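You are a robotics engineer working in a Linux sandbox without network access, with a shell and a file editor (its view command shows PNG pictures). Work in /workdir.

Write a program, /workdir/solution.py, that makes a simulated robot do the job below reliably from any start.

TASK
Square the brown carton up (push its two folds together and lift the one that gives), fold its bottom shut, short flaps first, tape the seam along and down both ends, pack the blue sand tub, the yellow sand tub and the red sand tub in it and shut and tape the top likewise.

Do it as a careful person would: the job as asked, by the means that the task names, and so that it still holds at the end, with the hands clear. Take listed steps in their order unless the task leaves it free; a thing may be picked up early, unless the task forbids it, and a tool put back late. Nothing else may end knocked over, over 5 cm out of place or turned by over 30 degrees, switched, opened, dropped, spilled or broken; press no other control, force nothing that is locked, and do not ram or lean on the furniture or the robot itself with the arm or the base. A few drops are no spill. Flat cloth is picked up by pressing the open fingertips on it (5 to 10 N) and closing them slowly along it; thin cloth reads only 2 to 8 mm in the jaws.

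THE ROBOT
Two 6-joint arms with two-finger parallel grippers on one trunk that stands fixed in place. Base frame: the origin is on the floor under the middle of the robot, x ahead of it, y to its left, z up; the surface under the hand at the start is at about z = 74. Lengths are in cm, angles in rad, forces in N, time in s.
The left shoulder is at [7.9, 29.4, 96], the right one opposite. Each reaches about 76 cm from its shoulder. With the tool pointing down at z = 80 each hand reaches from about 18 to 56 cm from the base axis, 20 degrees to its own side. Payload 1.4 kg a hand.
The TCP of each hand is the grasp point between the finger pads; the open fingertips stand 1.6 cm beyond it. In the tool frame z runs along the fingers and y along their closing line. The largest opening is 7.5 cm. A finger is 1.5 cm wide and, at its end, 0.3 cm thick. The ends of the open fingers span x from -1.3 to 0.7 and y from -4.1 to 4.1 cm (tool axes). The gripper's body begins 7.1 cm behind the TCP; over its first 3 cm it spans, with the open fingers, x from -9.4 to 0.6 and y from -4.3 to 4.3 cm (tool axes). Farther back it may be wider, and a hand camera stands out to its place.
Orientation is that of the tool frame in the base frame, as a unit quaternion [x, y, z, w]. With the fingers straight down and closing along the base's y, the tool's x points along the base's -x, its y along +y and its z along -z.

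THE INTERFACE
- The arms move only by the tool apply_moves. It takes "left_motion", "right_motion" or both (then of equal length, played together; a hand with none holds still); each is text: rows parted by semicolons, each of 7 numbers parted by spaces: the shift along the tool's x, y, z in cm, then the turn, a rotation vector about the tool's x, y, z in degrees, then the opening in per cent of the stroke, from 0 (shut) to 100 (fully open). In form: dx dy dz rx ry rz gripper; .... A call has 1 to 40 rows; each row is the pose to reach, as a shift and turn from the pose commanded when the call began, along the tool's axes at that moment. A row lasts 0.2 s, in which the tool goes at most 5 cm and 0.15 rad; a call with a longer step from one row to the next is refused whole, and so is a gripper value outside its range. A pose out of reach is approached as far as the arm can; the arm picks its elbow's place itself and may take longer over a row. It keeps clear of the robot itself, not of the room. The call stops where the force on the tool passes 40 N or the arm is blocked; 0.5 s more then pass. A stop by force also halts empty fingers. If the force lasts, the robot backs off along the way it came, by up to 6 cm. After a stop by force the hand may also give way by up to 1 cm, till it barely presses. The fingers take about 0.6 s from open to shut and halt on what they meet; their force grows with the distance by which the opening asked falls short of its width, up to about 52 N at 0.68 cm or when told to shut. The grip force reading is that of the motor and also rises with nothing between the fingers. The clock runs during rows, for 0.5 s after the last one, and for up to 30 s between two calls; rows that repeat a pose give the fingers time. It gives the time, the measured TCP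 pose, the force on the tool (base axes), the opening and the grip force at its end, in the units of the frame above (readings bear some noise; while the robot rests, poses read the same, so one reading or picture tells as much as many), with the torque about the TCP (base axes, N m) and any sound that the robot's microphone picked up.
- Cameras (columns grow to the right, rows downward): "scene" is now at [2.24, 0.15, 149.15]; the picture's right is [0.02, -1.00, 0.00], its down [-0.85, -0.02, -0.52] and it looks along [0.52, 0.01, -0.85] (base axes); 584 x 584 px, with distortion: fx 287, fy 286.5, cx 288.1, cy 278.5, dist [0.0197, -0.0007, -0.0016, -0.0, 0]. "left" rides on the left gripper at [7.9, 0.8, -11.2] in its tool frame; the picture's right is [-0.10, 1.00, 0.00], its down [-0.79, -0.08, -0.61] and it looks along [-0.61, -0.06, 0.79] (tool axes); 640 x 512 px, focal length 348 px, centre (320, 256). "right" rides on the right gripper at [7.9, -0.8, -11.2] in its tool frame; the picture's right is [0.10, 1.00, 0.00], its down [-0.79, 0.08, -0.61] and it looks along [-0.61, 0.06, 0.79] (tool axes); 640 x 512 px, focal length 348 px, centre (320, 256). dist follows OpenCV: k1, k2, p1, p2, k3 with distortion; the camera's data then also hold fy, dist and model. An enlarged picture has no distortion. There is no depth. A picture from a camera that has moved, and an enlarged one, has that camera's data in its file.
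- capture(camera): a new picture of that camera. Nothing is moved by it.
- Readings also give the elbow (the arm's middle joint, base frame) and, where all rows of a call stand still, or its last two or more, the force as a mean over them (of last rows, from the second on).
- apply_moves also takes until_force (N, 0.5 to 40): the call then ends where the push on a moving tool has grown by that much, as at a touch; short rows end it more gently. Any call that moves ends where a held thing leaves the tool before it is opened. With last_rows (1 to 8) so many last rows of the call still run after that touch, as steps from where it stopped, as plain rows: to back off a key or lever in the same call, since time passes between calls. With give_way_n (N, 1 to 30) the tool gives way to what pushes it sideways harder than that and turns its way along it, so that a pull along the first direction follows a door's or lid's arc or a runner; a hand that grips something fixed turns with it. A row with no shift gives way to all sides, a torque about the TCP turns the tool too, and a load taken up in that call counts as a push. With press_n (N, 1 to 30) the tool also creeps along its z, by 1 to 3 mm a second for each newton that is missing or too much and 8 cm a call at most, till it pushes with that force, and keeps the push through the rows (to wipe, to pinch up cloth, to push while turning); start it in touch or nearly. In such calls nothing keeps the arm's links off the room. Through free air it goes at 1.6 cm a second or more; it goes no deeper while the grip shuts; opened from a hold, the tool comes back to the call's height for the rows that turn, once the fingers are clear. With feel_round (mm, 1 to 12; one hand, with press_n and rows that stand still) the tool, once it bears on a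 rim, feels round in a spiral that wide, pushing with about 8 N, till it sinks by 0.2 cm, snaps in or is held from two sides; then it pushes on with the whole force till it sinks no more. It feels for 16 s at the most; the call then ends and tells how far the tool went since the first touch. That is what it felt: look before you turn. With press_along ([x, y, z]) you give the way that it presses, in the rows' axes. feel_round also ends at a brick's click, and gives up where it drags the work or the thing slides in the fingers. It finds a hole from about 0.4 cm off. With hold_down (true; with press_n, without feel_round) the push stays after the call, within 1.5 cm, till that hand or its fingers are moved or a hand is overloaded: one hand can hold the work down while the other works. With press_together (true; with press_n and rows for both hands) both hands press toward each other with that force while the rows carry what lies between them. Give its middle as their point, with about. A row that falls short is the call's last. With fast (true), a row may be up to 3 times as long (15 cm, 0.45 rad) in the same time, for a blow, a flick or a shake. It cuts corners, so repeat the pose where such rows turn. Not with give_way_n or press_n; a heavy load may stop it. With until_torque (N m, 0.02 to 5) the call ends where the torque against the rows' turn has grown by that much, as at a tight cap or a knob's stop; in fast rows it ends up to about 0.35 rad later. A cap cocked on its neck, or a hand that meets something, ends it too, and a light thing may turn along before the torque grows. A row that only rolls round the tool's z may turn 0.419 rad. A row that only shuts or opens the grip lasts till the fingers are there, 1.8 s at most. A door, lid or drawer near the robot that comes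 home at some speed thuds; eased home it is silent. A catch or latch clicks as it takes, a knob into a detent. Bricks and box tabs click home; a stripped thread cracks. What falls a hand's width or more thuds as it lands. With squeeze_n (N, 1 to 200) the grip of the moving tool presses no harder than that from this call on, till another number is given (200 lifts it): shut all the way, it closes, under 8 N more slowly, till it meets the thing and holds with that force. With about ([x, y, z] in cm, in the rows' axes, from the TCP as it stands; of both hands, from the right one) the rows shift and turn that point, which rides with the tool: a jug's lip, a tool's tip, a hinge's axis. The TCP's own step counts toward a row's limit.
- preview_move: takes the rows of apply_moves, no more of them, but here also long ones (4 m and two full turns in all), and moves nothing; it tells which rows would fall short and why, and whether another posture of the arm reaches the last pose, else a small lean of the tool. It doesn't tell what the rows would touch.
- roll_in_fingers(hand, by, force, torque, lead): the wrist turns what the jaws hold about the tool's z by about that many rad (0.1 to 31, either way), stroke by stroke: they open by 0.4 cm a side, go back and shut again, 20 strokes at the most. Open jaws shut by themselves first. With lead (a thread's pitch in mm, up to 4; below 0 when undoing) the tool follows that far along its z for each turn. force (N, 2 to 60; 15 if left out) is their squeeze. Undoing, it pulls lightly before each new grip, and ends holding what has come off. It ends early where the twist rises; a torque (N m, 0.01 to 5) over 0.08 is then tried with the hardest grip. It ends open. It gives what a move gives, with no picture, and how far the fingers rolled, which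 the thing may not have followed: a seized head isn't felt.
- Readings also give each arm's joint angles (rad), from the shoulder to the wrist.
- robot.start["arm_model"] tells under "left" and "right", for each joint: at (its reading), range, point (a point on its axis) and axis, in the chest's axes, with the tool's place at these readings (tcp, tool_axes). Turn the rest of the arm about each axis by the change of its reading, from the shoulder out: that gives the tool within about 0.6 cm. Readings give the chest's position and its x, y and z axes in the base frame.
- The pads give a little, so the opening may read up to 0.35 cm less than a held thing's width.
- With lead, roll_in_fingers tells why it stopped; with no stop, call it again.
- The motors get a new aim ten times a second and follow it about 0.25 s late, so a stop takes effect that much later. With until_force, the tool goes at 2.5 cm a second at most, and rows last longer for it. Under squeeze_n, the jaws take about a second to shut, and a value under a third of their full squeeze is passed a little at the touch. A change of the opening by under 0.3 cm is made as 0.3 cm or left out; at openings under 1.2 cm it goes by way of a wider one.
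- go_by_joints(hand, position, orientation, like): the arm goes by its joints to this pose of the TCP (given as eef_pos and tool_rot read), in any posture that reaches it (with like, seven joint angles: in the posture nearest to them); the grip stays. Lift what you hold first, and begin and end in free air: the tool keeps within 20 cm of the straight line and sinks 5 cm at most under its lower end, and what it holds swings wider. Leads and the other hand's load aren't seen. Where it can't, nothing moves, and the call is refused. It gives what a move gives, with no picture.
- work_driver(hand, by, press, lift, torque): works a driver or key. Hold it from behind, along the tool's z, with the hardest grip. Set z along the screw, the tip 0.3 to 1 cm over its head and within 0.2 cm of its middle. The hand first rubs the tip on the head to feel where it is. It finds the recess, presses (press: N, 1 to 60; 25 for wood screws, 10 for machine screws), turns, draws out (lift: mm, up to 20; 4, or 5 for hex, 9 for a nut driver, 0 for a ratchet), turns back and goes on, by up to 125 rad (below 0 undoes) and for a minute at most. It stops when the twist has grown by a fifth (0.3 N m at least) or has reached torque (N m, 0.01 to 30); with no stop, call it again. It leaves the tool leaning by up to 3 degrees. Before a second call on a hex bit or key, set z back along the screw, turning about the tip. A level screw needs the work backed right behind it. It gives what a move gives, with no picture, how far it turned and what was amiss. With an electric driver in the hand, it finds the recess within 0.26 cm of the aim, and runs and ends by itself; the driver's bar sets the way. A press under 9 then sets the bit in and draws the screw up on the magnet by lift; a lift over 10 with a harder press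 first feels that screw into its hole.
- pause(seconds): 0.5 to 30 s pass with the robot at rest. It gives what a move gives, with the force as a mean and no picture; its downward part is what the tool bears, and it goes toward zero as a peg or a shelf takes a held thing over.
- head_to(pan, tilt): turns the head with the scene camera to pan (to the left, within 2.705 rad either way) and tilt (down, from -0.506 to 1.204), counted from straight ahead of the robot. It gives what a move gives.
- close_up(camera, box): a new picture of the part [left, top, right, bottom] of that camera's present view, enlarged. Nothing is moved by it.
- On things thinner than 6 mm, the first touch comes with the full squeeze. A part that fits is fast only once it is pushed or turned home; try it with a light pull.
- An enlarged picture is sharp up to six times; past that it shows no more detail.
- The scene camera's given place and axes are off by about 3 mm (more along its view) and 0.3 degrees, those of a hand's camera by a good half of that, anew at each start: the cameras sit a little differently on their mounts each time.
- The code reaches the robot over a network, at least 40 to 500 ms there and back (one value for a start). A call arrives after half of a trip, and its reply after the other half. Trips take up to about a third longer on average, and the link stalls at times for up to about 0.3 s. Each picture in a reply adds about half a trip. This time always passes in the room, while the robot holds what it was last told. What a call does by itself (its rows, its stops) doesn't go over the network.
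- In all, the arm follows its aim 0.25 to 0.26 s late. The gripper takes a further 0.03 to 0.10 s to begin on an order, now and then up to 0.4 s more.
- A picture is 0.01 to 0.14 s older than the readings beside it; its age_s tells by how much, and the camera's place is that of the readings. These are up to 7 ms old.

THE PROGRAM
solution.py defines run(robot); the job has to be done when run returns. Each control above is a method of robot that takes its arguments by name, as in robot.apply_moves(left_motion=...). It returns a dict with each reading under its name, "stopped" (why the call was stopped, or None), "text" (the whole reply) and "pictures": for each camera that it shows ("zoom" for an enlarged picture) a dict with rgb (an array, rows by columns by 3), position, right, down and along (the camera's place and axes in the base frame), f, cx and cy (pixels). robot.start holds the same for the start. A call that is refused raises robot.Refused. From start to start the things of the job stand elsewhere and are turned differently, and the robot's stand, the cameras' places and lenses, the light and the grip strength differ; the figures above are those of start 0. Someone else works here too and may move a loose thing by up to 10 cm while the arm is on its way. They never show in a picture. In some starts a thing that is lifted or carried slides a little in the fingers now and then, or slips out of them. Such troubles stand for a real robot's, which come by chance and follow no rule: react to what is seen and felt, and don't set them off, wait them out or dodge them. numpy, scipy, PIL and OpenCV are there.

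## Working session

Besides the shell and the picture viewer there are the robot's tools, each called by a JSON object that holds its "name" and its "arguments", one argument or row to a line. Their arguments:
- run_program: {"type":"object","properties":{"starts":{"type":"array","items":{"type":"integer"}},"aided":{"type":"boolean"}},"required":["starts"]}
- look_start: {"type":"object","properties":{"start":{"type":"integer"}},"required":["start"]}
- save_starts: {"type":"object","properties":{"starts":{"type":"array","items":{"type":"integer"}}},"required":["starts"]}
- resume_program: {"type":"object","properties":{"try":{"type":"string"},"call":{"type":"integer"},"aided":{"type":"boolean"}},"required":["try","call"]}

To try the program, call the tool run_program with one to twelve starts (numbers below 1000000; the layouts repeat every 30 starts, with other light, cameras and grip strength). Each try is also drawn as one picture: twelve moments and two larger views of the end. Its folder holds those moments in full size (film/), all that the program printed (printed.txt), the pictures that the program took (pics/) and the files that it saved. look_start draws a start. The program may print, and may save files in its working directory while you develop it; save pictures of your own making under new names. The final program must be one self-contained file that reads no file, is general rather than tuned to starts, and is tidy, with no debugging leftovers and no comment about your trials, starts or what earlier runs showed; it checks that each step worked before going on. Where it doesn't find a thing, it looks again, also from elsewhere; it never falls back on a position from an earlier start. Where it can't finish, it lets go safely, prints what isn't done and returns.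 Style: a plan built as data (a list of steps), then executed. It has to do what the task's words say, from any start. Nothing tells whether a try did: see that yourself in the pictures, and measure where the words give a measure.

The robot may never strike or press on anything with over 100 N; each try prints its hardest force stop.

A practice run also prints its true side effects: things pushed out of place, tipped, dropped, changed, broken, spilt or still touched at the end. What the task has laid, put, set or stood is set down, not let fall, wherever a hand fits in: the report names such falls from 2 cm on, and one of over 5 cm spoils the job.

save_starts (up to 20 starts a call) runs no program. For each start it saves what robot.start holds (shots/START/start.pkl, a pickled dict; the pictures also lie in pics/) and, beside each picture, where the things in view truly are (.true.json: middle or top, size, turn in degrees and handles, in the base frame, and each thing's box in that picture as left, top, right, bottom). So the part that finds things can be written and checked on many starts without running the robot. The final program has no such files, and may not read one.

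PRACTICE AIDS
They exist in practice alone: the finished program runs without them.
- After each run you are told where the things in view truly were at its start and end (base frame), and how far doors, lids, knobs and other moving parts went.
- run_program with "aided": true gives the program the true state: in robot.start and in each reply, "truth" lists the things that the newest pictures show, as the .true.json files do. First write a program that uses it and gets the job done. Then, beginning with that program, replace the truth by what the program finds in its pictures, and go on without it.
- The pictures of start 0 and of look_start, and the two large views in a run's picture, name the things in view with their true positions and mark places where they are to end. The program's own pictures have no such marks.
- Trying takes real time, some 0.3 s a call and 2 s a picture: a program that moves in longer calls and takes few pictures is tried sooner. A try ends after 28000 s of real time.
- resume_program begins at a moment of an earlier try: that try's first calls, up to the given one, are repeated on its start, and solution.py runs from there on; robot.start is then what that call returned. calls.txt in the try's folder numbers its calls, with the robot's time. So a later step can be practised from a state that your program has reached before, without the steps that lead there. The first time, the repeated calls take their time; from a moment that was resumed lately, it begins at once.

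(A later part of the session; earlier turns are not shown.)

```bash
cd /workdir && cat src/c_work.py src/f_plan.py
```

```text
# ---------------------------------------------------------------- finding the things

PARKING = dict(left=Way(vec(22, 42, 97), lean(35, 20)), right=Way(vec(20, -50, 97), lean(-45, 10)))
HEAD_POSES = ((-0.35, 0.95), (-0.65, 0.85), (0.0, 0.85))
BOARDS_BEHIND = 41


class Job:
    """What is known of the things, and the places chosen for the work."""

    def __init__(self, robot):
        self.rig = Rig(robot)
        self.table = self.edge = self.right_end = None
        self.stance, self.carton, self.box = FLAT, np.zeros(8), None
        self.gun = self.gun_home = self.gun_rest = self.grasp = None
        self.flat = self.bench = self.taping = None

    @property
    def flaps(self):
        return self.carton[4:]

    def expect(self, stance=None, box=None, flaps=None):
        """Note how the carton now stands, so that it is looked for there and the arms keep clear of it."""
        self.stance = stance or self.stance
        if box:
            self.carton[:4] = *box.centre[:2], box.yaw, SKEWS[self.stance]
        if flaps is not None:
            self.flaps[:] = flaps
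        x, y, yaw, skew = self.carton[:4]
        self.box = Box(vec(x, y, TABLE) if self.stance == FLAT else carton_axes(self.stance, x, y, yaw, skew)[0], yaw)
        corners = np.vstack(carton_shape(self.stance, self.carton)) @ turn(Z, yaw)
        low, high = corners.min(0), corners.max(0)
        self.rig.blocks['carton'] = Block(turn(Z, yaw) @ (low + high) / 2, yaw, (high - low) / 2)


def park(job, *hands):
    """Take the hands out of the scene camera's view of the work."""
    for hand in hands or HANDS:
        arm = job.rig.arms[hand]
        arm.point = TIP
        if norm(arm.goal() - PARKING[hand].p) > 1:
            job.rig.travel(arm, PARKING[hand])


def glance(job, point=None, radius=None):
    """A picture of the scene or of a part of it, its colours, and the pixels that the arms hide."""
    view = job.rig.look() if point is None else job.rig.zoom(point, radius)
    hidden = silhouette(view, [], [arm.balls(arm.q) + (0, 0, 0, 0.8) for arm in job.rig.arms.values()]) > 0
    return view, Colours(view, job.table), hidden


def search(job, find):
    """Find a thing; where that fails, look again with the head turned elsewhere."""
    try:
        for pose in HEAD_POSES:
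            job.rig.face(*pose)
            try:
                return find()
            except Trouble as trouble:
                log('   SEARCH', pose, trouble)  #DEV
                failure = trouble
        raise failure
    finally:
        job.rig.face(*HEAD_POSES[0])


def table_patch(job, view, mask, z, least):
    """The places of the largest patch of a colour on the table."""
    image, places = plan_view(view, mask, z, (job.edge + 0.5, job.edge + BOARDS_BEHIND), (job.right_end + 6, 40))
    return places[largest_patch(ndimage.binary_fill_holes(image > 0.5), least)]


def see_table(job):
    job.table = table_colour(job.rig.look())
    view, colours, hidden = glance(job)
    image, places = plan_view(view, colours.table & ~hidden, TABLE, (22, 75), (-100, 40), 0.5)
    top = ndimage.binary_opening(image > 0.5, iterations=2)
    if top.mean() < 0.1:
        raise Trouble('the table is not found')
    job.edge = np.percentile(places[top.argmax(0), 0, 0][top.any(0) & (places[0, :, 1] > -60)], 30) + 1.2
    job.right_end = places[top & (places[..., 0] > job.edge + 15)][:, 1].min()
    job.rig.blocks['table'] = Block(vec(job.edge + 50, 0, TABLE - 10), 0, vec(50, 120, 10))
    job.rig.blocks['boards'] = Block(vec(job.edge + BOARDS_BEHIND + 17, 0, TABLE), 0, vec(20, 120, 60))


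def see_tray(job):
    view, colours, hidden = glance(job)
    middle, size, yaw = cv2.minAreaRect(table_patch(job, view, colours.dark & ~hidden, TABLE + 0.8, 3)[:, :2].astype(np.float32))
    if not 15 < min(size) <= max(size) < 24:
        raise Trouble('the tray is not found')
    job.rig.blocks['tray'] = Block(level(middle, TABLE), yaw, vec(size[0] / 2 - 0.3, size[1] / 2 - 0.3, 1.2))
    dev_seen('order tray', middle)  #DEV


def tub_block(lid):
    return Block(lid - TUB_HEIGHT / 2 * Z, 0, vec(2.4, 2.4, TUB_HEIGHT / 2))


def on_tray(job, place, margin=0.0):
    tray = job.rig.blocks['tray']
    return bool((np.abs((place - tray.centre) @ turn(Z, tray.yaw)) < tray.half - margin)[:2].all())


def find_lid(view, colours, colour, hidden, z, x_range, y_range):
    """The middle of the patch that is most like a lid of this colour and no part of a yellow cloth, or None."""
    mask = getattr(colours, colour) & ~hidden
    (image, places), (around, _) = (plan_view(view, m, z - 0.4, x_range, y_range) for m in (mask, mask | colours.yellowish))
    radius = np.hypot(*np.mgrid[-16:17, -16:17]) / 4
    disc, ring = (cv2.filter2D(m, -1, zone / zone.sum(), borderType=cv2.BORDER_CONSTANT)
                  for m, zone in ((image, radius < 2.4), (around, (radius > 3.2) & (radius < 4))))
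    likeness = disc - ring
    best = places[np.unravel_index(likeness.argmax(), likeness.shape)]
    DEV['like'] = likeness.max()  #DEV
    if likeness.max() > 0.55:
        return level(places[(image > 0.5) & (np.linalg.norm(places - best, axis=2) < 3.6)].mean(0), z)


def gun_outline(job, view):
    """The pixels that the tape gun covers where it was last seen lying."""
    if 'gun' not in job.rig.blocks:
        return np.zeros(view.rgb.shape[:2], bool)
    return silhouette(view, [], [np.c_[job.gun.hub + GUN_BALLS[:, :3] @ turn(Z, job.gun.yaw).T, GUN_BALLS[:, 3] + 0.5]]) > 0


def see_tub(job, colour):
    """The middle of the top of a tub's lid."""
    def find():
        view, colours, _ = glance(job)
        for z in (TABLE + TUB_HEIGHT + TRAY_FLOOR, TABLE + TUB_HEIGHT):
            lid = find_lid(view, colours, colour, gun_outline(job, view), z,
                           (job.edge - 3, job.edge + BOARDS_BEHIND - 3), (job.right_end + 15, 45))
            if lid is None:
                raise Trouble('the %s tub is not found' % colour)
            if on_tray(job, lid):
                break
        return lid

    lid = search(job, find)
    job.rig.blocks[colour] = tub_block(lid)
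    dev_seen(colour + ' sand tub', lid)  #DEV
    return lid


def table_top(job, view):
    """The pixels of the table between its edge and the boards behind."""
    return silhouette(view, [[(x, y, TABLE) for x in (job.edge + 0.5, job.edge + BOARDS_BEHIND) for y in np.linspace(job.right_end + 10, 40, 20)]]) > 0


def fit_gun(job, view, colours, hidden, guesses):
    mask = colours.orange | colours.red
    near = (silhouette(view, [cylinder(guesses[0].hub, 22, 4)]) > 0) & (colours.red | ~mask | table_top(job, view))
    evidence = evidence_of(mask, hidden | ~near | colours.brown & ~mask)
    (x, y, yaw), misfit = fit_outline(view, evidence, lambda v: gun_shape(level(v, GUN_HEIGHT), turn(Z, v[2])),
                                      [vec(*gun.hub[:2], gun.yaw) for gun in guesses], (0.7, 0.7, 5))
    log('   GUN %.1f %.1f yaw %.1f misfit %.2f' % (x, y, yaw, misfit))  #DEV
    dev_overlay('gun', view, evidence, gun_shape(vec(x, y, GUN_HEIGHT), turn(Z, yaw)))  #DEV
    if misfit > 0.45:
        raise Trouble('the tape gun is not found')
    return Gun(vec(x, y, GUN_HEIGHT), wrap(yaw))


def see_gun(job):
    def look(*where):
        view, colours, hidden = glance(job, *where)
        return view, colours, hidden | (silhouette(view, carton_shape(job.stance, job.carton) if job.box else []) > 0)

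    def find():
        view, colours, hidden = look()
        hub = level(table_patch(job, view, (colours.orange | colours.red) & ~hidden, TABLE + 4, 12).mean(0), GUN_HEIGHT)
        return fit_gun(job, *look(hub - 5 * X, 24), [Gun(hub, yaw) for yaw in range(-180, 180, 15)])

    job.gun = search(job, find)
    job.rig.blocks['gun'] = gun_block(job.gun)
    dev_seen('red tape gun', job.rig.blocks['gun'].centre, job.gun.yaw)  #DEV
    return job.gun


def carton_evidence(job, view, colours, hidden):
    """Tape, the table's wooden edge and the pictures on the boards are brown too, so they count for little."""
    evidence = evidence_of(colours.brown, hidden | gun_outline(job, view) | colours.red | colours.yellowish | colours.blue)
    evidence[(evidence > 0) & (colours.orange | ~table_top(job, view))] = 0.02
    return evidence


def fit_carton(job, view, evidence, stance, guesses):
    return fit_outline(view, evidence, partial(carton_shape, stance), guesses, (1, 1, 4, 4, 10, 10, 10, 10),
                       lambda v: ((v[3] - SKEWS[stance]) / 200) ** 2 + 1e-4 * np.abs(v[4:] - job.flaps).sum())


def carton_guesses(job, view, evidence, stance):
    spot = np.argwhere(largest_patch(evidence > 0.5, 3)).mean(0)[::-1]
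    guesses = [np.r_[job.carton[:3], SKEWS[stance], job.flaps]] if job.box else []
    for yaw in range(45, 180, 15):
        guess = np.r_[0, 0, yaw, SKEWS[stance], job.flaps]
        offset = np.vstack(carton_shape(stance, guess)).mean(0)
        guess[:2] = (view.on_level(spot, offset[2]) - offset)[:2]
        guesses.append(guess)
    return guesses


def see_box(job, stances=(), scan=()):
    """Find the carton in one of these stances, and measure the flaps named in scan."""
    def find():
        view, colours, hidden = glance(job)
        brown = carton_evidence(job, view, colours, hidden) > 0.5
        view, colours, hidden = glance(job, table_patch(job, view, brown, TABLE + 6 * (job.stance != FLAT), 6).mean(0), 26)
        evidence = carton_evidence(job, view, colours, hidden)
        fits = {stance: fit_carton(job, view, evidence, stance, carton_guesses(job, view, evidence, stance))
                for stance in stances or [job.stance]}
        stance = min(fits, key=lambda stance: fits[stance][1])
        values = np.r_[fits[stance][0][:4], job.flaps]
        if scan:
            values[4:] = flap_angles(view, colours.light, evidence, stance, values, scan)
        dev_carton(view, evidence, stance, values, fits.values())  #DEV
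        if fits[stance][1] > 0.22:
            raise Trouble('the carton is not found')
        return stance, values

    job.stance, job.carton = search(job, find)
    job.expect()
    return job.box


def confirm_box(job):
    """With the hands about to touch it, make sure that the carton is still where it was seen."""
    view, colours, hidden = glance(job, job.rig.blocks['carton'].centre, 26)
    evidence = carton_evidence(job, view, colours, hidden)
    values, misfit = fit_carton(job, view, evidence, job.stance, [job.carton])
    gain = outline_misfit(view, evidence, carton_shape(job.stance, np.r_[job.carton[:4], values[4:]])) - misfit
    log('   CONFIRM', f1(values[:4] - job.carton[:4]), 'misfit %.2f gain %.2f' % (misfit, gain))  #DEV
    if gain > 0.06 and (norm(values[:2] - job.carton[:2]) > 1.3 or abs(values[2] - job.carton[2]) > 7):
        raise Trouble('the carton has been moved')


def free_spot(job, x, y, yaw, length, width):
    """The place nearest to (x, y), to the right of the tray, where an outline of these half sizes is clear of it."""
    outline = [(a, b, 0) for a in np.linspace(-length, length, 13) for b in np.linspace(-width, width, 13)] @ turn(Z, yaw).T
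    while job.rig.blocks['tray'].gap(np.c_[outline + (x, y, TABLE), np.zeros(len(outline))]).min() < 1.2:
        y -= 0.25
    return vec(x, y, TABLE)


def survey(job):
    """Find everything, and choose the places to work at."""
    job.rig.blocks['things'] = Block(vec(75, 0, TABLE), 0, vec(47, 120, 8))
    park(job)
    search(job, partial(see_table, job))
    search(job, partial(see_tray, job))
    job.gun_home = see_gun(job)
    for colour in COLOURS:
        see_tub(job, colour)
    flat = see_box(job)
    del job.rig.blocks['things']
    home = job.gun_home.hub
    y = max(-20.5, home[1] + 27.5)
    x = max(52, job.edge + 17)
    beside_gun = home[1] + np.interp(home[0] - x, (4, 9), (40.5, 35.5))
    job.flat = Box(free_spot(job, x, max(-19, beside_gun, min(flat.centre[1], -14)), 90, 11.4, 12.6), 90)
    x = max(46, job.edge + 10.5)
    yaw = 97 + 1.3 * (x - 46)
    job.bench = Box(free_spot(job, max(x, 51.1 + y / 4), y, yaw, END, SIDE + 1.5), yaw)
    job.taping = Box(free_spot(job, max(48, job.edge + 11), y, TAPING_YAW, END, SIDE), TAPING_YAW)
    hub = vec(max(53, job.edge + 14), job.taping.centre[1] - 24, GUN_HEIGHT)
    job.gun_rest = Gun(hub, heading(hub - job.rig.right.points[0]) + 70)
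    log('SPOTS', job.edge, job.right_end, f1(job.flat.centre), f1(job.bench.centre), f1(job.taping.centre))  #DEV


# Poses (x, y, z, azimuth, tilt, roll) in which the scene camera sees a hand's landmarks against the table.
SHOWING = dict(left=[(39, -24, 97, -20, 70, 85), (40, -25, 100, -95, 75, 0), (37, -19, 100, -90, 50, -85), (38, -21, 99, -80, 60, -100),
                     (52, -23, 91, -70, 75, -75), (54, -23, 90, -60, 75, -100), (49, -8, 99, -20, 70, -60), (51, -19, 87, 10, 70, -40)],
               right=[(48, -12, 91, 95, 60, 0), (43, -11, 96, 75, 75, -5), (44, -11, 90, 30, 70, -75), (44, -11, 97, 75, 75, 75),
                      (55, -14, 89, 85, 70, 105), (52, -21, 89, 75, 20, 65), (38, -13, 99, 15, 15, -15), (37, -31, 95, -45, 60, 55)])
TOUCHING = dict(left=((58, -70), (47, 0)), right=((47, 0), (20, 0)))


def on_flat(job, flat, hand):
    """A place on top of the flat carton, well inside the table's edge, for this hand's fingertips."""
    along, height, nearest = dict(left=(7, 0.87, 35), right=(-14, 1.25, 42))[hand]
    place = flat.centre + along * flat.s + height * Z
    return place + np.clip(max(job.edge + 5, nearest) - place[0], -4, 4) * flat.n


def calibrate(job, hand):
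    """The readings are off by centimetres, so show the hand to the scene camera and touch the flat carton with it."""
    rig, arm = job.rig, job.rig.arms[hand]
    shots, touches = [], []
    arm.point, arm.dq, arm.dp = TCP, np.zeros(6), np.zeros(3)
    arm.reckon_aim()
    for x, y, z, *angles in SHOWING[hand]:
        rig.travel(arm, Way(vec(x, y, z), lean(*angles), 100))
        rig.wait(0.5)
        p, R = arm.fk(arm.q)
        view, colours, _ = glance(job, p + R @ vec(2, 0, -5), 15)
        shots.append((view, colours.light, arm.q))
    fit_arm(arm, shots, touches)
    arm.reckon_aim()
    park(job, hand)
    place = on_flat(job, see_box(job), hand)
    for tilt, roll in TOUCHING[hand]:
        rig.travel(arm, Way(place + 4 * Z, lean(heading(place - arm.points[0]), tilt, roll), 0))
        confirm_box(job)
        rig.feel(arm, place + Z)
        touches.append((arm.q, place[2] - YIELD))
        rig.move(**{hand: [Way(arm.at(), force=NO_PUSH), Way(level(arm.at(), place[2] + 4))]})
    pickle.dump(([(v.__dict__, l, q) for v, l, q in shots], touches, arm.camera), open('cal_%s.pkl' % hand, 'wb'))  #DEV
    if fit_arm(arm, shots, touches) < 6:
        raise Trouble('the %s hand is not seen well enough' % hand)
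    arm.reckon_aim()
    park(job, hand)


# ---------------------------------------------------------------- the plan

Step = namedtuple('Step', 'name action check details back', defaults=(None, (), 0))
Step.__doc__ = 'Action and check take the job and the details; a step that fails is tried again from so many steps back.'
ATTEMPTS = 4


def closing(end):
    return [
        Step('spread the long %s flaps' % end, spread, is_spread),
        Step('fold the short %s flaps' % end, fold_short_flaps, short_flaps_are_folded, back=1),
        Step('fold the near %s flap' % end, fold_long_flap, long_flap_is_folded, (NEAR,)),
        Step('fold the far %s flap' % end, fold_long_flap, long_flap_is_folded, (FAR,)),
        Step('lay the gun ready for the %s' % end, move_gun, gun_lies_at, ('gun_rest',)),
        Step('turn the carton for taping its %s' % end, swivel, is_turned, ('taping',)),
        Step('tape the %s' % end, tape, is_taped, back=2),
    ]


PLAN = [
    Step('find the things', survey),
    *[Step('calibrate the %s arm' % hand, calibrate, None, (hand,)) for hand in HANDS],
    Step('slide the flat carton into reach', slide_flat, flat_is_in_place),
    Step('square the carton', square, is_square, back=1),
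    Step('stand the carton bottom up', stand, is_standing, (BOTTOM_UP,)),
    *closing('bottom'),
    Step('turn the carton back', swivel, is_turned, ('bench',)),
    Step('lay the carton down', lay_down, is_laid_down, back=1),
    Step('stand the carton upright', stand, is_standing, (UPRIGHT,)),
    closing('top')[0],
    *[Step('pack the %s tub' % colour, pack, is_packed, (colour,)) for colour in COLOURS],
    *closing('top')[1:],
    Step('put the gun back', move_gun, gun_lies_at, ('gun_home',)),
]


def back_off(job, arm):
    """Stop pushing, let go of any flap and draw the hand out of the work."""
    def go(*ways):
        job.rig.move(**{arm.name: list(ways)}, step=1.3)

    def clearance():
        return min(block.gap(arm.balls(arm.q)).min() for block in job.rig.blocks.values())

    if arm.width < 1.2:
        arm.release()
    away = Z if arm.put_back else unit(0.8 * Z - arm.aim[1][:, 2])
    if 0.05 < arm.width < 0.7:
        away = -arm.aim[1][:, 2]
        go(Way(arm.at(), None, 40, NO_PUSH), Way(), Way(), Way())
    elif arm.last_push.any():
        go(Way(arm.at(), force=NO_PUSH), Way(arm.at() - 0.35 * arm.last_push))
    elif not arm.put_back and arm.grip < 1 < arm.width:
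        go(Way(grip=100), Way(), Way(), Way())
    for _ in range(8):
        if clearance() > (0.5 if arm.put_back else 2):
            break
        go(Way(arm.goal() + 2.5 * away))


def recover(job):
    """Draw both hands back, set down what they hold and park them, as far as each of these can be done."""
    if job.box:
        job.expect(flaps=(*np.minimum(job.flaps[:LEFT], 50), *job.flaps[LEFT:]))
    arms = job.rig.arms.values()
    moves = [partial(back_off, job, arm) for arm in arms]
    moves += [move for arm in arms for move in (lambda arm=arm: arm.put_back and arm.put_back(), partial(park, job, arm.name))]
    for move in moves:
        try:
            move()
        except Trouble as trouble:
            print('While recovering:', trouble)
            log('   RECOVER', trouble)  #DEV


def attempt(job, step):
    """Do a step and check it. A step that was cut short may have had its effect all the same."""
    done = True
    job.rig.left.slack = job.rig.right.slack = SLACK
    try:
        step.action(job, *step.details)
    except Trouble as trouble:
        print('Trouble with "%s": %s.' % (step.name, trouble))
        dev_trouble(trouble)  #DEV
        recover(job)
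        done = False
    try:
        return step.check(job, *step.details) if step.check else done
    except Trouble as trouble:
        print('Cannot check "%s": %s.' % (step.name, trouble))
        dev_trouble(trouble)  #DEV
        return False


def run(robot):
    job = Job(robot)
    failures = [0] * len(PLAN)
    k = 0
    k = resume(job)  #DEV
    while k < len(PLAN):
        log('==', k, PLAN[k].name)  #DEV
        if attempt(job, PLAN[k]):
            if mark(job, k): return  #DEV
            k += 1
            continue
        failures[k] += 1
        log('FAILED', k, PLAN[k].name)  #DEV
        if DEV_ONCE and sum(failures) >= DEV_ONCE: return  #DEV
        if failures[k] == ATTEMPTS:
            recover(job)
            print('Not done: %s.' % '; '.join(step.name for step in PLAN[k:]))
            return
        k -= PLAN[k].back
    print('The carton is packed and taped.')
```

```bash
cd /workdir && cat src/d_carton.py
```

```text
# ---------------------------------------------------------------- squaring and standing the carton

def lies_in_place(job, place, distance, angle):
    box = see_box(job)
    return norm((box.centre - place.centre)[:2]) < distance and abs(box.yaw - place.yaw) < angle


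def flat_is_in_place(job):
    return job.stance != FLAT or lies_in_place(job, job.flat, 2.2, 6)


# Tilts and rolls at which a finger bears with its rough end or back, not with its smooth edge.
GRIPPING_LEANS = ((25, 0), (33, 0), (45, -85), (52, -80), (56, -70))


def slide_flat(job):
    """Press a fingertip of each hand on the flat carton, and draw it to the place where it is squared."""
    if flat_is_in_place(job):
        return
    rig, flat = job.rig, job.box
    rig.left.point = rig.right.point = TIP
    grips = {hand: (on_flat(job, flat, hand) - flat.centre) @ turn(Z, flat.yaw) for hand in HANDS}
    leans = {}

    def place(hand, share):
        centre, yaw = (a + share * (b - a) for a, b in zip(flat, job.flat))
        return centre + turn(Z, yaw) @ grips[hand]

    def tip(hand, share, above=0.0, push=0.0, drag=0.0):
        at, onward = place(hand, share), place(hand, share + 0.1) - place(hand, share - 0.1)
        R = lean(heading(at - rig.arms[hand].points[0]), *leans[hand])
        return Way(at + above * Z, R, 0, drag * onward / max(norm(onward), 0.4) - push * Z)

    for hand, arm in rig.arms.items():
        for leans[hand] in GRIPPING_LEANS:
            if arm.ease([tip(hand, share, above) for share in (0, 1) for above in (0, 4)]) > 0.18:
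                break
        log('   lean', hand, leans[hand], arm.ease([tip(hand, share, above) for share in (0, 1) for above in (0, 4)]))  #DEV
        rig.travel(arm, tip(hand, 0, 4))
    confirm_box(job)
    rig.move(**{hand: [tip(hand, 0), tip(hand, 0, 0, 7)] for hand in HANDS}, step=0.5)
    rig.follow(only=X + Y, **{hand: [tip(hand, share, 0, 7, 1.5) for share in (0.2, 0.4, 0.6, 0.8, 1, 1)] for hand in HANDS})
    rig.move(**{hand: [Way(arm.at(), force=NO_PUSH), Way(arm.at() + 4 * Z)] for hand, arm in rig.arms.items()})
    job.expect(box=job.flat)
    park(job)


def pin_flat(job, place, s, n):
    """Slide the left fingertips onto the rim by which the lower layer juts out, and press that down."""
    rig, arm = job.rig, job.rig.left
    place = level(place, rig.feel(arm, place + 0.7 * Z) + 0.3)
    rig.follow(only=Z, left=[Way(place + ahead * n, force=NO_PUSH) for ahead in (0, 0, 0.6, 1.2, 1.8, 2.4)])
    rig.move(left=Way(place + 3.2 * n - 1.2 * Z), step=0.5)
    landing = arm.at()
    rig.move(left=Way(landing, force=1.5 * n - 2.7 * s - 10 * Z))
    log('   PIN', f1(landing - place), f1(arm.at() - landing))  #DEV
    if (arm.at() - landing)[2] < -1.1:
        raise Trouble('the left finger slipped off the flat carton')


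def square(job):
    """Hold the flat carton down, push its right fold toward the left one and lift it.

    The creases spring back, so the walls are taken well past upright.
    """
    rig, flat = job.rig, see_box(job)
    middle, s, n = level(flat.centre, TABLE), flat.s, flat.n
    R_left = turn(s, -38) @ lean(flat.yaw - 180, 25)
    R_right = turn(n, 40) @ turn(s, -27) @ lean(flat.yaw - 90)
    rig.left.point, rig.right.point = TIP_EDGE, vec(0, -3.75, 1.6)
    pin, fold = middle - 1.5 * s - 14.5 * n, middle - 27.2 * s - 1.5 * n
    rig.travel(rig.left, Way(pin + 6 * Z, R_left, 0))
    rig.travel(rig.right, Way(fold + 6 * Z, R_right, 100))
    confirm_box(job)
    rig.move(left=Way(pin + Z), right=Way(fold + Z), step=2)
    fold = level(fold, rig.feel(rig.right, fold + 0.7 * Z))
    rig.move(right=Way(fold - 0.3 * Z, force=NO_PUSH))
    pin_flat(job, pin, s, n)
    rig.move(right=Way(fold + 1.7 * s + 0.2 * Z, force=4 * s), step=0.7)
    angles()  #DEV
    if (rig.right.at() - rig.right.goal()) @ s > 1.2:
        raise Trouble('the flat carton slid from under the left finger')
    hinge = middle - HALF_LENGTH * s + 0.5 * Z - 1.5 * n
    rig.right.point = vec(0, -3.75, 1.2)

    def arc(angle, radius, push):
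        out = sin(angle) * Z - cos(angle) * s
        R = R_right @ turn(Y, 15 * np.clip((angle - 70) / 50, 0, 1))
        return Way(hinge + radius * out, R, force=-push * out * max(0, 1 - angle / 90))

    rig.move(right=[arc(a, 14.5, 4) for a in range(5, 91, 5)] + [arc(a, 13.5, 4) for a in range(95, 138, 6)], step=1.5)
    angles()  #DEV
    rig.wait(6)
    rig.move(right=[arc(a, 13.5, 0) for a in range(130, 65, -10)])
    rig.move(left=[Way(force=NO_PUSH), Way(pin - 2.5 * n + 7 * Z)], right=Way(rig.right.goal() + 4 * Z - 4 * s))
    job.expect(LYING, Box(middle + n, flat.yaw))
    park(job)


def is_square(job):
    see_box(job, (FLAT, LYING))
    return job.stance == LYING and abs(job.carton[3] - 90) < 14


def pinch_board(job, arm):
    job.rig.move(**{arm.name: Way(grip=0)}, hold=2)
    if not 0.05 < arm.width < 0.7:
        raise Trouble('the %s hand has missed the flap' % arm.name)


def stand(job, stance):
    """Pinch the upper flap of the lying carton and tumble it onto its far end."""
    if job.stance == stance:
        return
    rig, arm, box, bench = job.rig, job.rig.right, see_box(job), job.bench
    foot = FLAP + 0.15 if stance == BOTTOM_UP else BOARD
    hinge = box.centre - HALF_HEIGHT * box.n + (HALF_WIDTH + BOARD / 2) * Z
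    arm.point = TCP

    def pinch(hinge, tilt, yaw):
        R = lean(yaw - 90, tilt, 90)
        return Way(hinge - 5.5 * R[:, 2] - 5 * toward(yaw), R)

    def tumbled(angle, short=2.0, above=-0.3):
        lever = (HALF_WIDTH + SIDE + BOARD / 2) * Z - (2 * HALF_HEIGHT + foot) * bench.n
        return bench.centre - (SIDE + short) * bench.n + above * Z + turn(bench.s, angle) @ lever

    take = pinch(hinge, 60, box.yaw)
    before = hinge - 6 * box.n - 5 * box.s + Z
    rig.travel(arm, Way(before - 3.5 * box.n + 3 * Z, take.R, 100))
    confirm_box(job)
    rig.move(right=[Way(before), take], step=2)
    pinch_board(job, arm)
    rig.move(right=[pinch(hinge + 6 * Z, 60, box.yaw), pinch(tumbled(55, 2, 3), 20, bench.yaw)], step=2)
    rig.move(right=[pinch(tumbled(a), tilt, bench.yaw) for a, tilt in ((55, 20), (65, 20), (75, 20), (83, 22), (90, 25))]
             + [pinch(tumbled(90, 0, 0), 25, bench.yaw)], step=1.5)
    rig.move(right=Way(grip=60), hold=1)
    rig.move(right=Way(arm.goal() - 6 * arm.aim[1][:, 2]))
    job.expect(stance, bench)
    park(job, 'right')


def is_standing(job, stance):
    see_box(job, (stance, LYING if stance == BOTTOM_UP else LYING_TAPED))
    return job.stance == stance


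# ---------------------------------------------------------------- folding the flaps

def on_flap(box, inward, angle, radius, off):
    """A point on the flap that folds toward inward: so far from its crease, and so far off its outer face."""
    long = abs(inward @ box.n) > 0.5
    crease = box.rim - (HALF_WIDTH + BOARD / 2) * inward if long else box.rim - BOARD * Z - (HALF_LENGTH + BOARD / 2) * inward
    return crease + radius * (sin(angle) * inward + cos(angle) * Z) + off * (sin(angle) * Z - cos(angle) * inward)


def folding_push(inward, angle, radius, stiffness, lag=0):
    """The push that a crease of this stiffness (N m / rad) takes; it yields from about 52 degrees on."""
    size = stiffness * math.radians(np.clip(angle, 0, 52)) / radius * 100
    return size * (cos(angle - lag) * inward - sin(angle - lag) * Z)


def pinch_long_flap(box, flap, along, tilt, angle, radius, grip, force):
    """The left hand's place on the near or the far long flap."""
    side = 1 if flap == FAR else -1
    R = turn(box.s, -side * angle) @ lean(box.yaw - 180, tilt)
    return Way(on_flap(box, -side * box.n, angle, radius, 0) + along * box.s, R, grip, force)


def spread(job):
    """Bend both long flaps outward, so that the short ones can pass between them."""
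    rig, box = job.rig, see_box(job)
    s, n = box.s, box.n
    rig.left.point, rig.right.point = TCP, TIP
    farthest = [on_flap(box, -n, *pose, -0.6) + 4.5 * s for pose in ((20, 10.5), (-35, 6))]
    R_right = max((lean(azimuth, tilt) for tilt in (38, 44) for azimuth in (55, 48, 41)),
                  key=lambda R: rig.right.ease([Way(place, R) for place in farthest]))

    def pinch(angle, radius=6.0, grip=0, stiffness=0.0):
        return pinch_long_flap(box, NEAR, 6.5, 55, angle, radius, grip, folding_push(-n, -angle, radius, stiffness))

    def tip(angle, radius=6.0, stiffness=0.0):
        return Way(on_flap(box, -n, angle, radius, -0.6) + 4.5 * s, R_right, 0, folding_push(n, -angle, radius, stiffness))

    rig.travel(rig.left, pinch(-10, 12, 50))
    confirm_box(job)
    rig.move(left=[pinch(0, 9, 50), pinch(0, 6, 50)], step=2)
    pinch_board(job, rig.left)
    rig.travel(rig.right, tip(20, 10.5))
    rig.move(right=tip(22, 6.5), step=2.5)
    sweep = range(10, -36, -5)
    rig.move(left=[pinch(min(0, a), stiffness=0.45) for a in sweep], right=[tip(a, stiffness=0.5) for a in sweep], step=1, hold=6)
    angles()  #DEV
    rig.move(left=[pinch(-20), pinch(-8), pinch(-8)], right=[tip(-20), tip(20), tip(20, 10.5)], step=2)
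    rig.move(left=[pinch(-8, 6, 50), pinch(-8, 6, 50), pinch(-10, 11, 50)], step=2)
    job.expect(flaps=(-11, -8, *job.flaps[LEFT:]))
    park(job)


def is_spread(job):
    see_box(job, scan=(NEAR, FAR))
    return job.flaps[:LEFT].max() < 3


def fold_short_flaps(job):
    """Push both short flaps in at once, well past shut or down to the tubs, so that they stay down."""
    rig, box = job.rig, see_box(job)
    deepest = 150 if job.stance == BOTTOM_UP else 120
    inward = dict(left=-box.s, right=box.s)
    rig.left.point = rig.right.point = TIP

    def tip(hand, extra, angle, radius, stiffness):
        first, last = dict(left=(lean(box.yaw - 155, 42 + extra), lean(box.yaw - 135, 40 + extra / 3)),
                           right=(lean(55 - extra, 40), lean(box.yaw - 45, 28 + extra / 2)))[hand]
        R = blend(first, last, np.clip((angle - 50) / 60, 0, 1))
        return Way(on_flap(box, inward[hand], angle, radius, 0.8), R, 0, folding_push(inward[hand], angle, radius, stiffness, 12))

    def tips(*poses):
        return {hand: [tip(hand, extras[hand], *pose) for pose in poses] for hand in HANDS}

    farthest = ((-35, 7.5, 0), (10, 7, 0), (50, 6, 0), (80, 8, 0), (110, 8, 0))
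    extras = {hand: max(range(0, 21, 4), key=lambda extra: arm.ease([tip(hand, extra, *pose) for pose in farthest]))
              for hand, arm in rig.arms.items()}
    log('   extras', extras)  #DEV
    for hand, (way,) in tips((-35, 7.5, 0)).items():
        rig.travel(rig.arms[hand], way)
    confirm_box(job)
    rig.move(**tips((-20, 6.6, 0)))
    rig.follow(**tips(*[(a, 6.0, 0.4) for a in range(0, deepest + 1, 10)]))
    angles()  #DEV
    rig.wait(10)
    rig.move(**tips((110, 6.2, 0.2), (85, 6.2, 0), (30, 7, 0), (-35, 7.5, 0)))
    job.expect(flaps=(*job.flaps[:LEFT], 82, 82))
    park(job)


def short_flaps_are_folded(job):
    see_box(job, scan=(LEFT, RIGHT))
    return job.flaps[LEFT:].min() > 62


def tuck_short_flaps(job, box, pinch):
    """Hold both short flaps down with the open right hand, while the left one draws the near flap over them."""
    rig, s, n = job.rig, box.s, box.n
    R = lean(box.yaw, 26, 90)
    rig.right.point = TIP + 3.9 * np.sign(R[:, 1] @ s) * Y
    spot = box.rim + 5.2 * s - 1.6 * n - 1.2 * Z
    above = Way(spot + 14 * Z - 5 * s + 2 * n, turn(s, -20) @ R, 100)
    between = Way(spot + 7 * Z - 2 * s + 0.5 * n, turn(s, -4) @ R)
    rig.travel(rig.right, above)
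    rig.move(right=[between, Way(spot + 3.5 * Z, R), Way(spot, force=-5 * Z)], step=1.5)
    angles()  #DEV
    rig.move(left=pinch(34, 0, 2), swing=0.06)
    angles()  #DEV
    rig.move(right=[Way(spot + 3 * Z, force=NO_PUSH), between, above], step=2)


def fold_long_flap(job, flap):
    """Pinch a long flap by its left end, and keep it folded till its crease has set.

    The second flap is held nearer to its crease, so that the fingers pass the edge of the first.
    """
    rig, arm, box = job.rig, job.rig.left, see_box(job)
    along, radius = (9.5, 4.8) if job.flaps[NEAR + FAR - flap] > 20 else (9.0, 6.2)

    def pinch(angle, grip=0, push=0.0, back=0.0):
        way = pinch_long_flap(box, flap, along, 76, angle, radius, grip, -push * Z)
        return way._replace(p=way.p - back * way.R[:, 2])

    first = max(-5, job.flaps[flap])
    arm.point = TCP
    rig.travel(arm, pinch(first, 55, 0, 7))
    confirm_box(job)
    rig.move(left=pinch(first, 55), step=2)
    pinch_board(job, arm)
    if job.stance == UPRIGHT and job.flaps[:LEFT].max() < 20:
        tuck_short_flaps(job, box, pinch)
        first = 34
    rig.move(left=[pinch(angle, 0, 5) for angle in (0, 15, 30, 45, 60, 75, 84) if angle > first], swing=0.06)
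    rig.wait(8)
    angles()  #DEV
    rig.move(left=[pinch(60, 0, 3), pinch(50), pinch(50, 40), pinch(50, 40), pinch(50, 40, 0, 7)], step=2)
    job.flaps[flap] = 46
    job.expect(flaps=(*job.flaps[:LEFT], 88, 88))
    park(job)


def long_flap_is_folded(job, flap):
    see_box(job, scan=(NEAR, FAR))
    return job.flaps[flap] > 33


# ---------------------------------------------------------------- turning the carton

TAPING_YAW = 131


def carry(job, route, axes):
    """Squeeze the carton's end walls between the two shut hands and take it along a route.

    The route yields the middle between the hands, the yaw and the hands' pitch; axes gives both tools' axes for these two.
    """
    rig, squeeze = job.rig, 5
    rig.left.point = rig.right.point = TIP
    walls = [END + 0.2, END + 0.2]

    def hands(middle, yaw, pitch, gap=0.0, push=0.0, back=0.0):
        return [Way(middle + (wall + gap) * out - back * R[:, 2], R, 0, -push * out)
                for wall, out, R in zip(walls, (toward(yaw), -toward(yaw)), axes(yaw, pitch))]

    def go(*poses, **pace):
        rig.move(*map(list, zip(*poses)), **pace)

    def away(middle, yaw, pitch):
        return hands(middle, yaw, pitch, 2.5, 0, 5)

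    pose = next(route)
    for arm, way in zip(rig.arms.values(), away(*pose)):
        rig.travel(arm, way)
    confirm_box(job)
    go(hands(*pose, 2.5), hands(*pose), hands(*pose, 0, squeeze), step=1.5, hold=2)
    walls[:] = [(arm.at() - pose[0]) @ toward(pose[1]) * side for arm, side in zip(rig.arms.values(), (1, -1))]
    log('   WALLS', np.round(walls, 1))  #DEV
    if abs(sum(walls) - 2 * END) > 3.5:
        raise Trouble('the hands have missed the end walls')
    go(hands(*pose, 0, squeeze))
    for onward in route:
        count = max(1, int(max(abs(onward[1] - pose[1]), abs(onward[2] - pose[2])) / 8))
        go(*[hands(*(a + (b - a) * k / count for a, b in zip(pose, onward)), 0, squeeze) for k in range(1, count + 1)], step=1.2, swing=0.08)
        carton_fit()  #DEV
        pose = onward
    go(hands(*pose), hands(*pose, 2.5), away(*pose), step=2)


def is_turned(job, place):
    return lies_in_place(job, getattr(job, place), 3, 6)


def swivel(job, place):
    """Slide and turn the carton on the table. It slips between the fingers, so what it lags is looked at and made up for."""
    def axes(yaw, pitch):
        s = toward(yaw)
        return lean(yaw - 170, 45, -90), turn(s, -pitch) @ frame(sin(9) * s - cos(9) * Z, toward(yaw - 90))

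    def pose(box):
        return level(box.centre, job.box.centre[2] + 1) - 3 * box.n, box.yaw, np.interp(box.yaw, (90, 142), (35, 61))

    def route(goal):
        yield pose(job.box)
        yield pose(goal)
        job.expect(box=goal)
        yield pose(goal._replace(yaw=goal.yaw + np.clip(goal.yaw - see_box(job).yaw, -7, 6)))
        job.expect(box=goal)

    if not is_turned(job, place):
        carry(job, route(getattr(job, place)), axes)
        park(job)


def against_end(inward, n, splay, pitch):
    """Tool axes that put a finger's rough back on an end wall; the pitch is counted from straight down toward n."""
    return frame(sin(splay) * inward + cos(splay) * (sin(pitch) * n - cos(pitch) * Z), np.cross(Z, n))


def lay_down(job):
    """Tilt the taped carton onto its far edge, draw that edge nearer, and ease the carton over onto a long wall."""
    def axes(yaw, pitch):
        s, n = toward(yaw), toward(yaw - 90)
        return against_end(-s, n, 50, pitch), against_end(s, n, 35, pitch)

    def tilted(edge, yaw, angle, press=0.0):
        lever = turn(toward(yaw), angle) @ ((HALF_HEIGHT + FLAP - 1) * Z - (SIDE + 3) * toward(yaw - 90))
        return edge + lever - press * Z, yaw, 58 - 0.35 * angle

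    box = see_box(job)
    goal = vec(max(51, job.bench.centre[0] + 1), job.bench.centre[1], TABLE)
    first, last = level(box.centre + SIDE * box.n, TABLE), goal - 7 * X
    route = [tilted(first, box.yaw, 0), tilted(first, box.yaw, 18), tilted(last, 90, 22)]
    route += [tilted(last, 90, angle, 0.7) for angle in (35, 48, 60, 72)] + [(goal - X + (SIDE + 3.3) * Z, 90, 35)]
    carry(job, iter(route), axes)
    job.expect(LYING_TAPED, Box(goal + 5 * X, 90), (0, 0, 0, 0))
    park(job)


def is_laid_down(job):
    """Standing, the carton has the same outline either way up; only the tape tells which way it is."""
    job.flaps[:] = 0
    see_box(job, (LYING_TAPED, UPRIGHT))
    if job.stance == UPRIGHT:
        job.expect(BOTTOM_UP, flaps=(90, 90, 90, 90))
        if tape_cover(job)[0] < 0.6:
            job.expect(UPRIGHT, flaps=(0, 0, 0, 0))
    return job.stance != BOTTOM_UP
```

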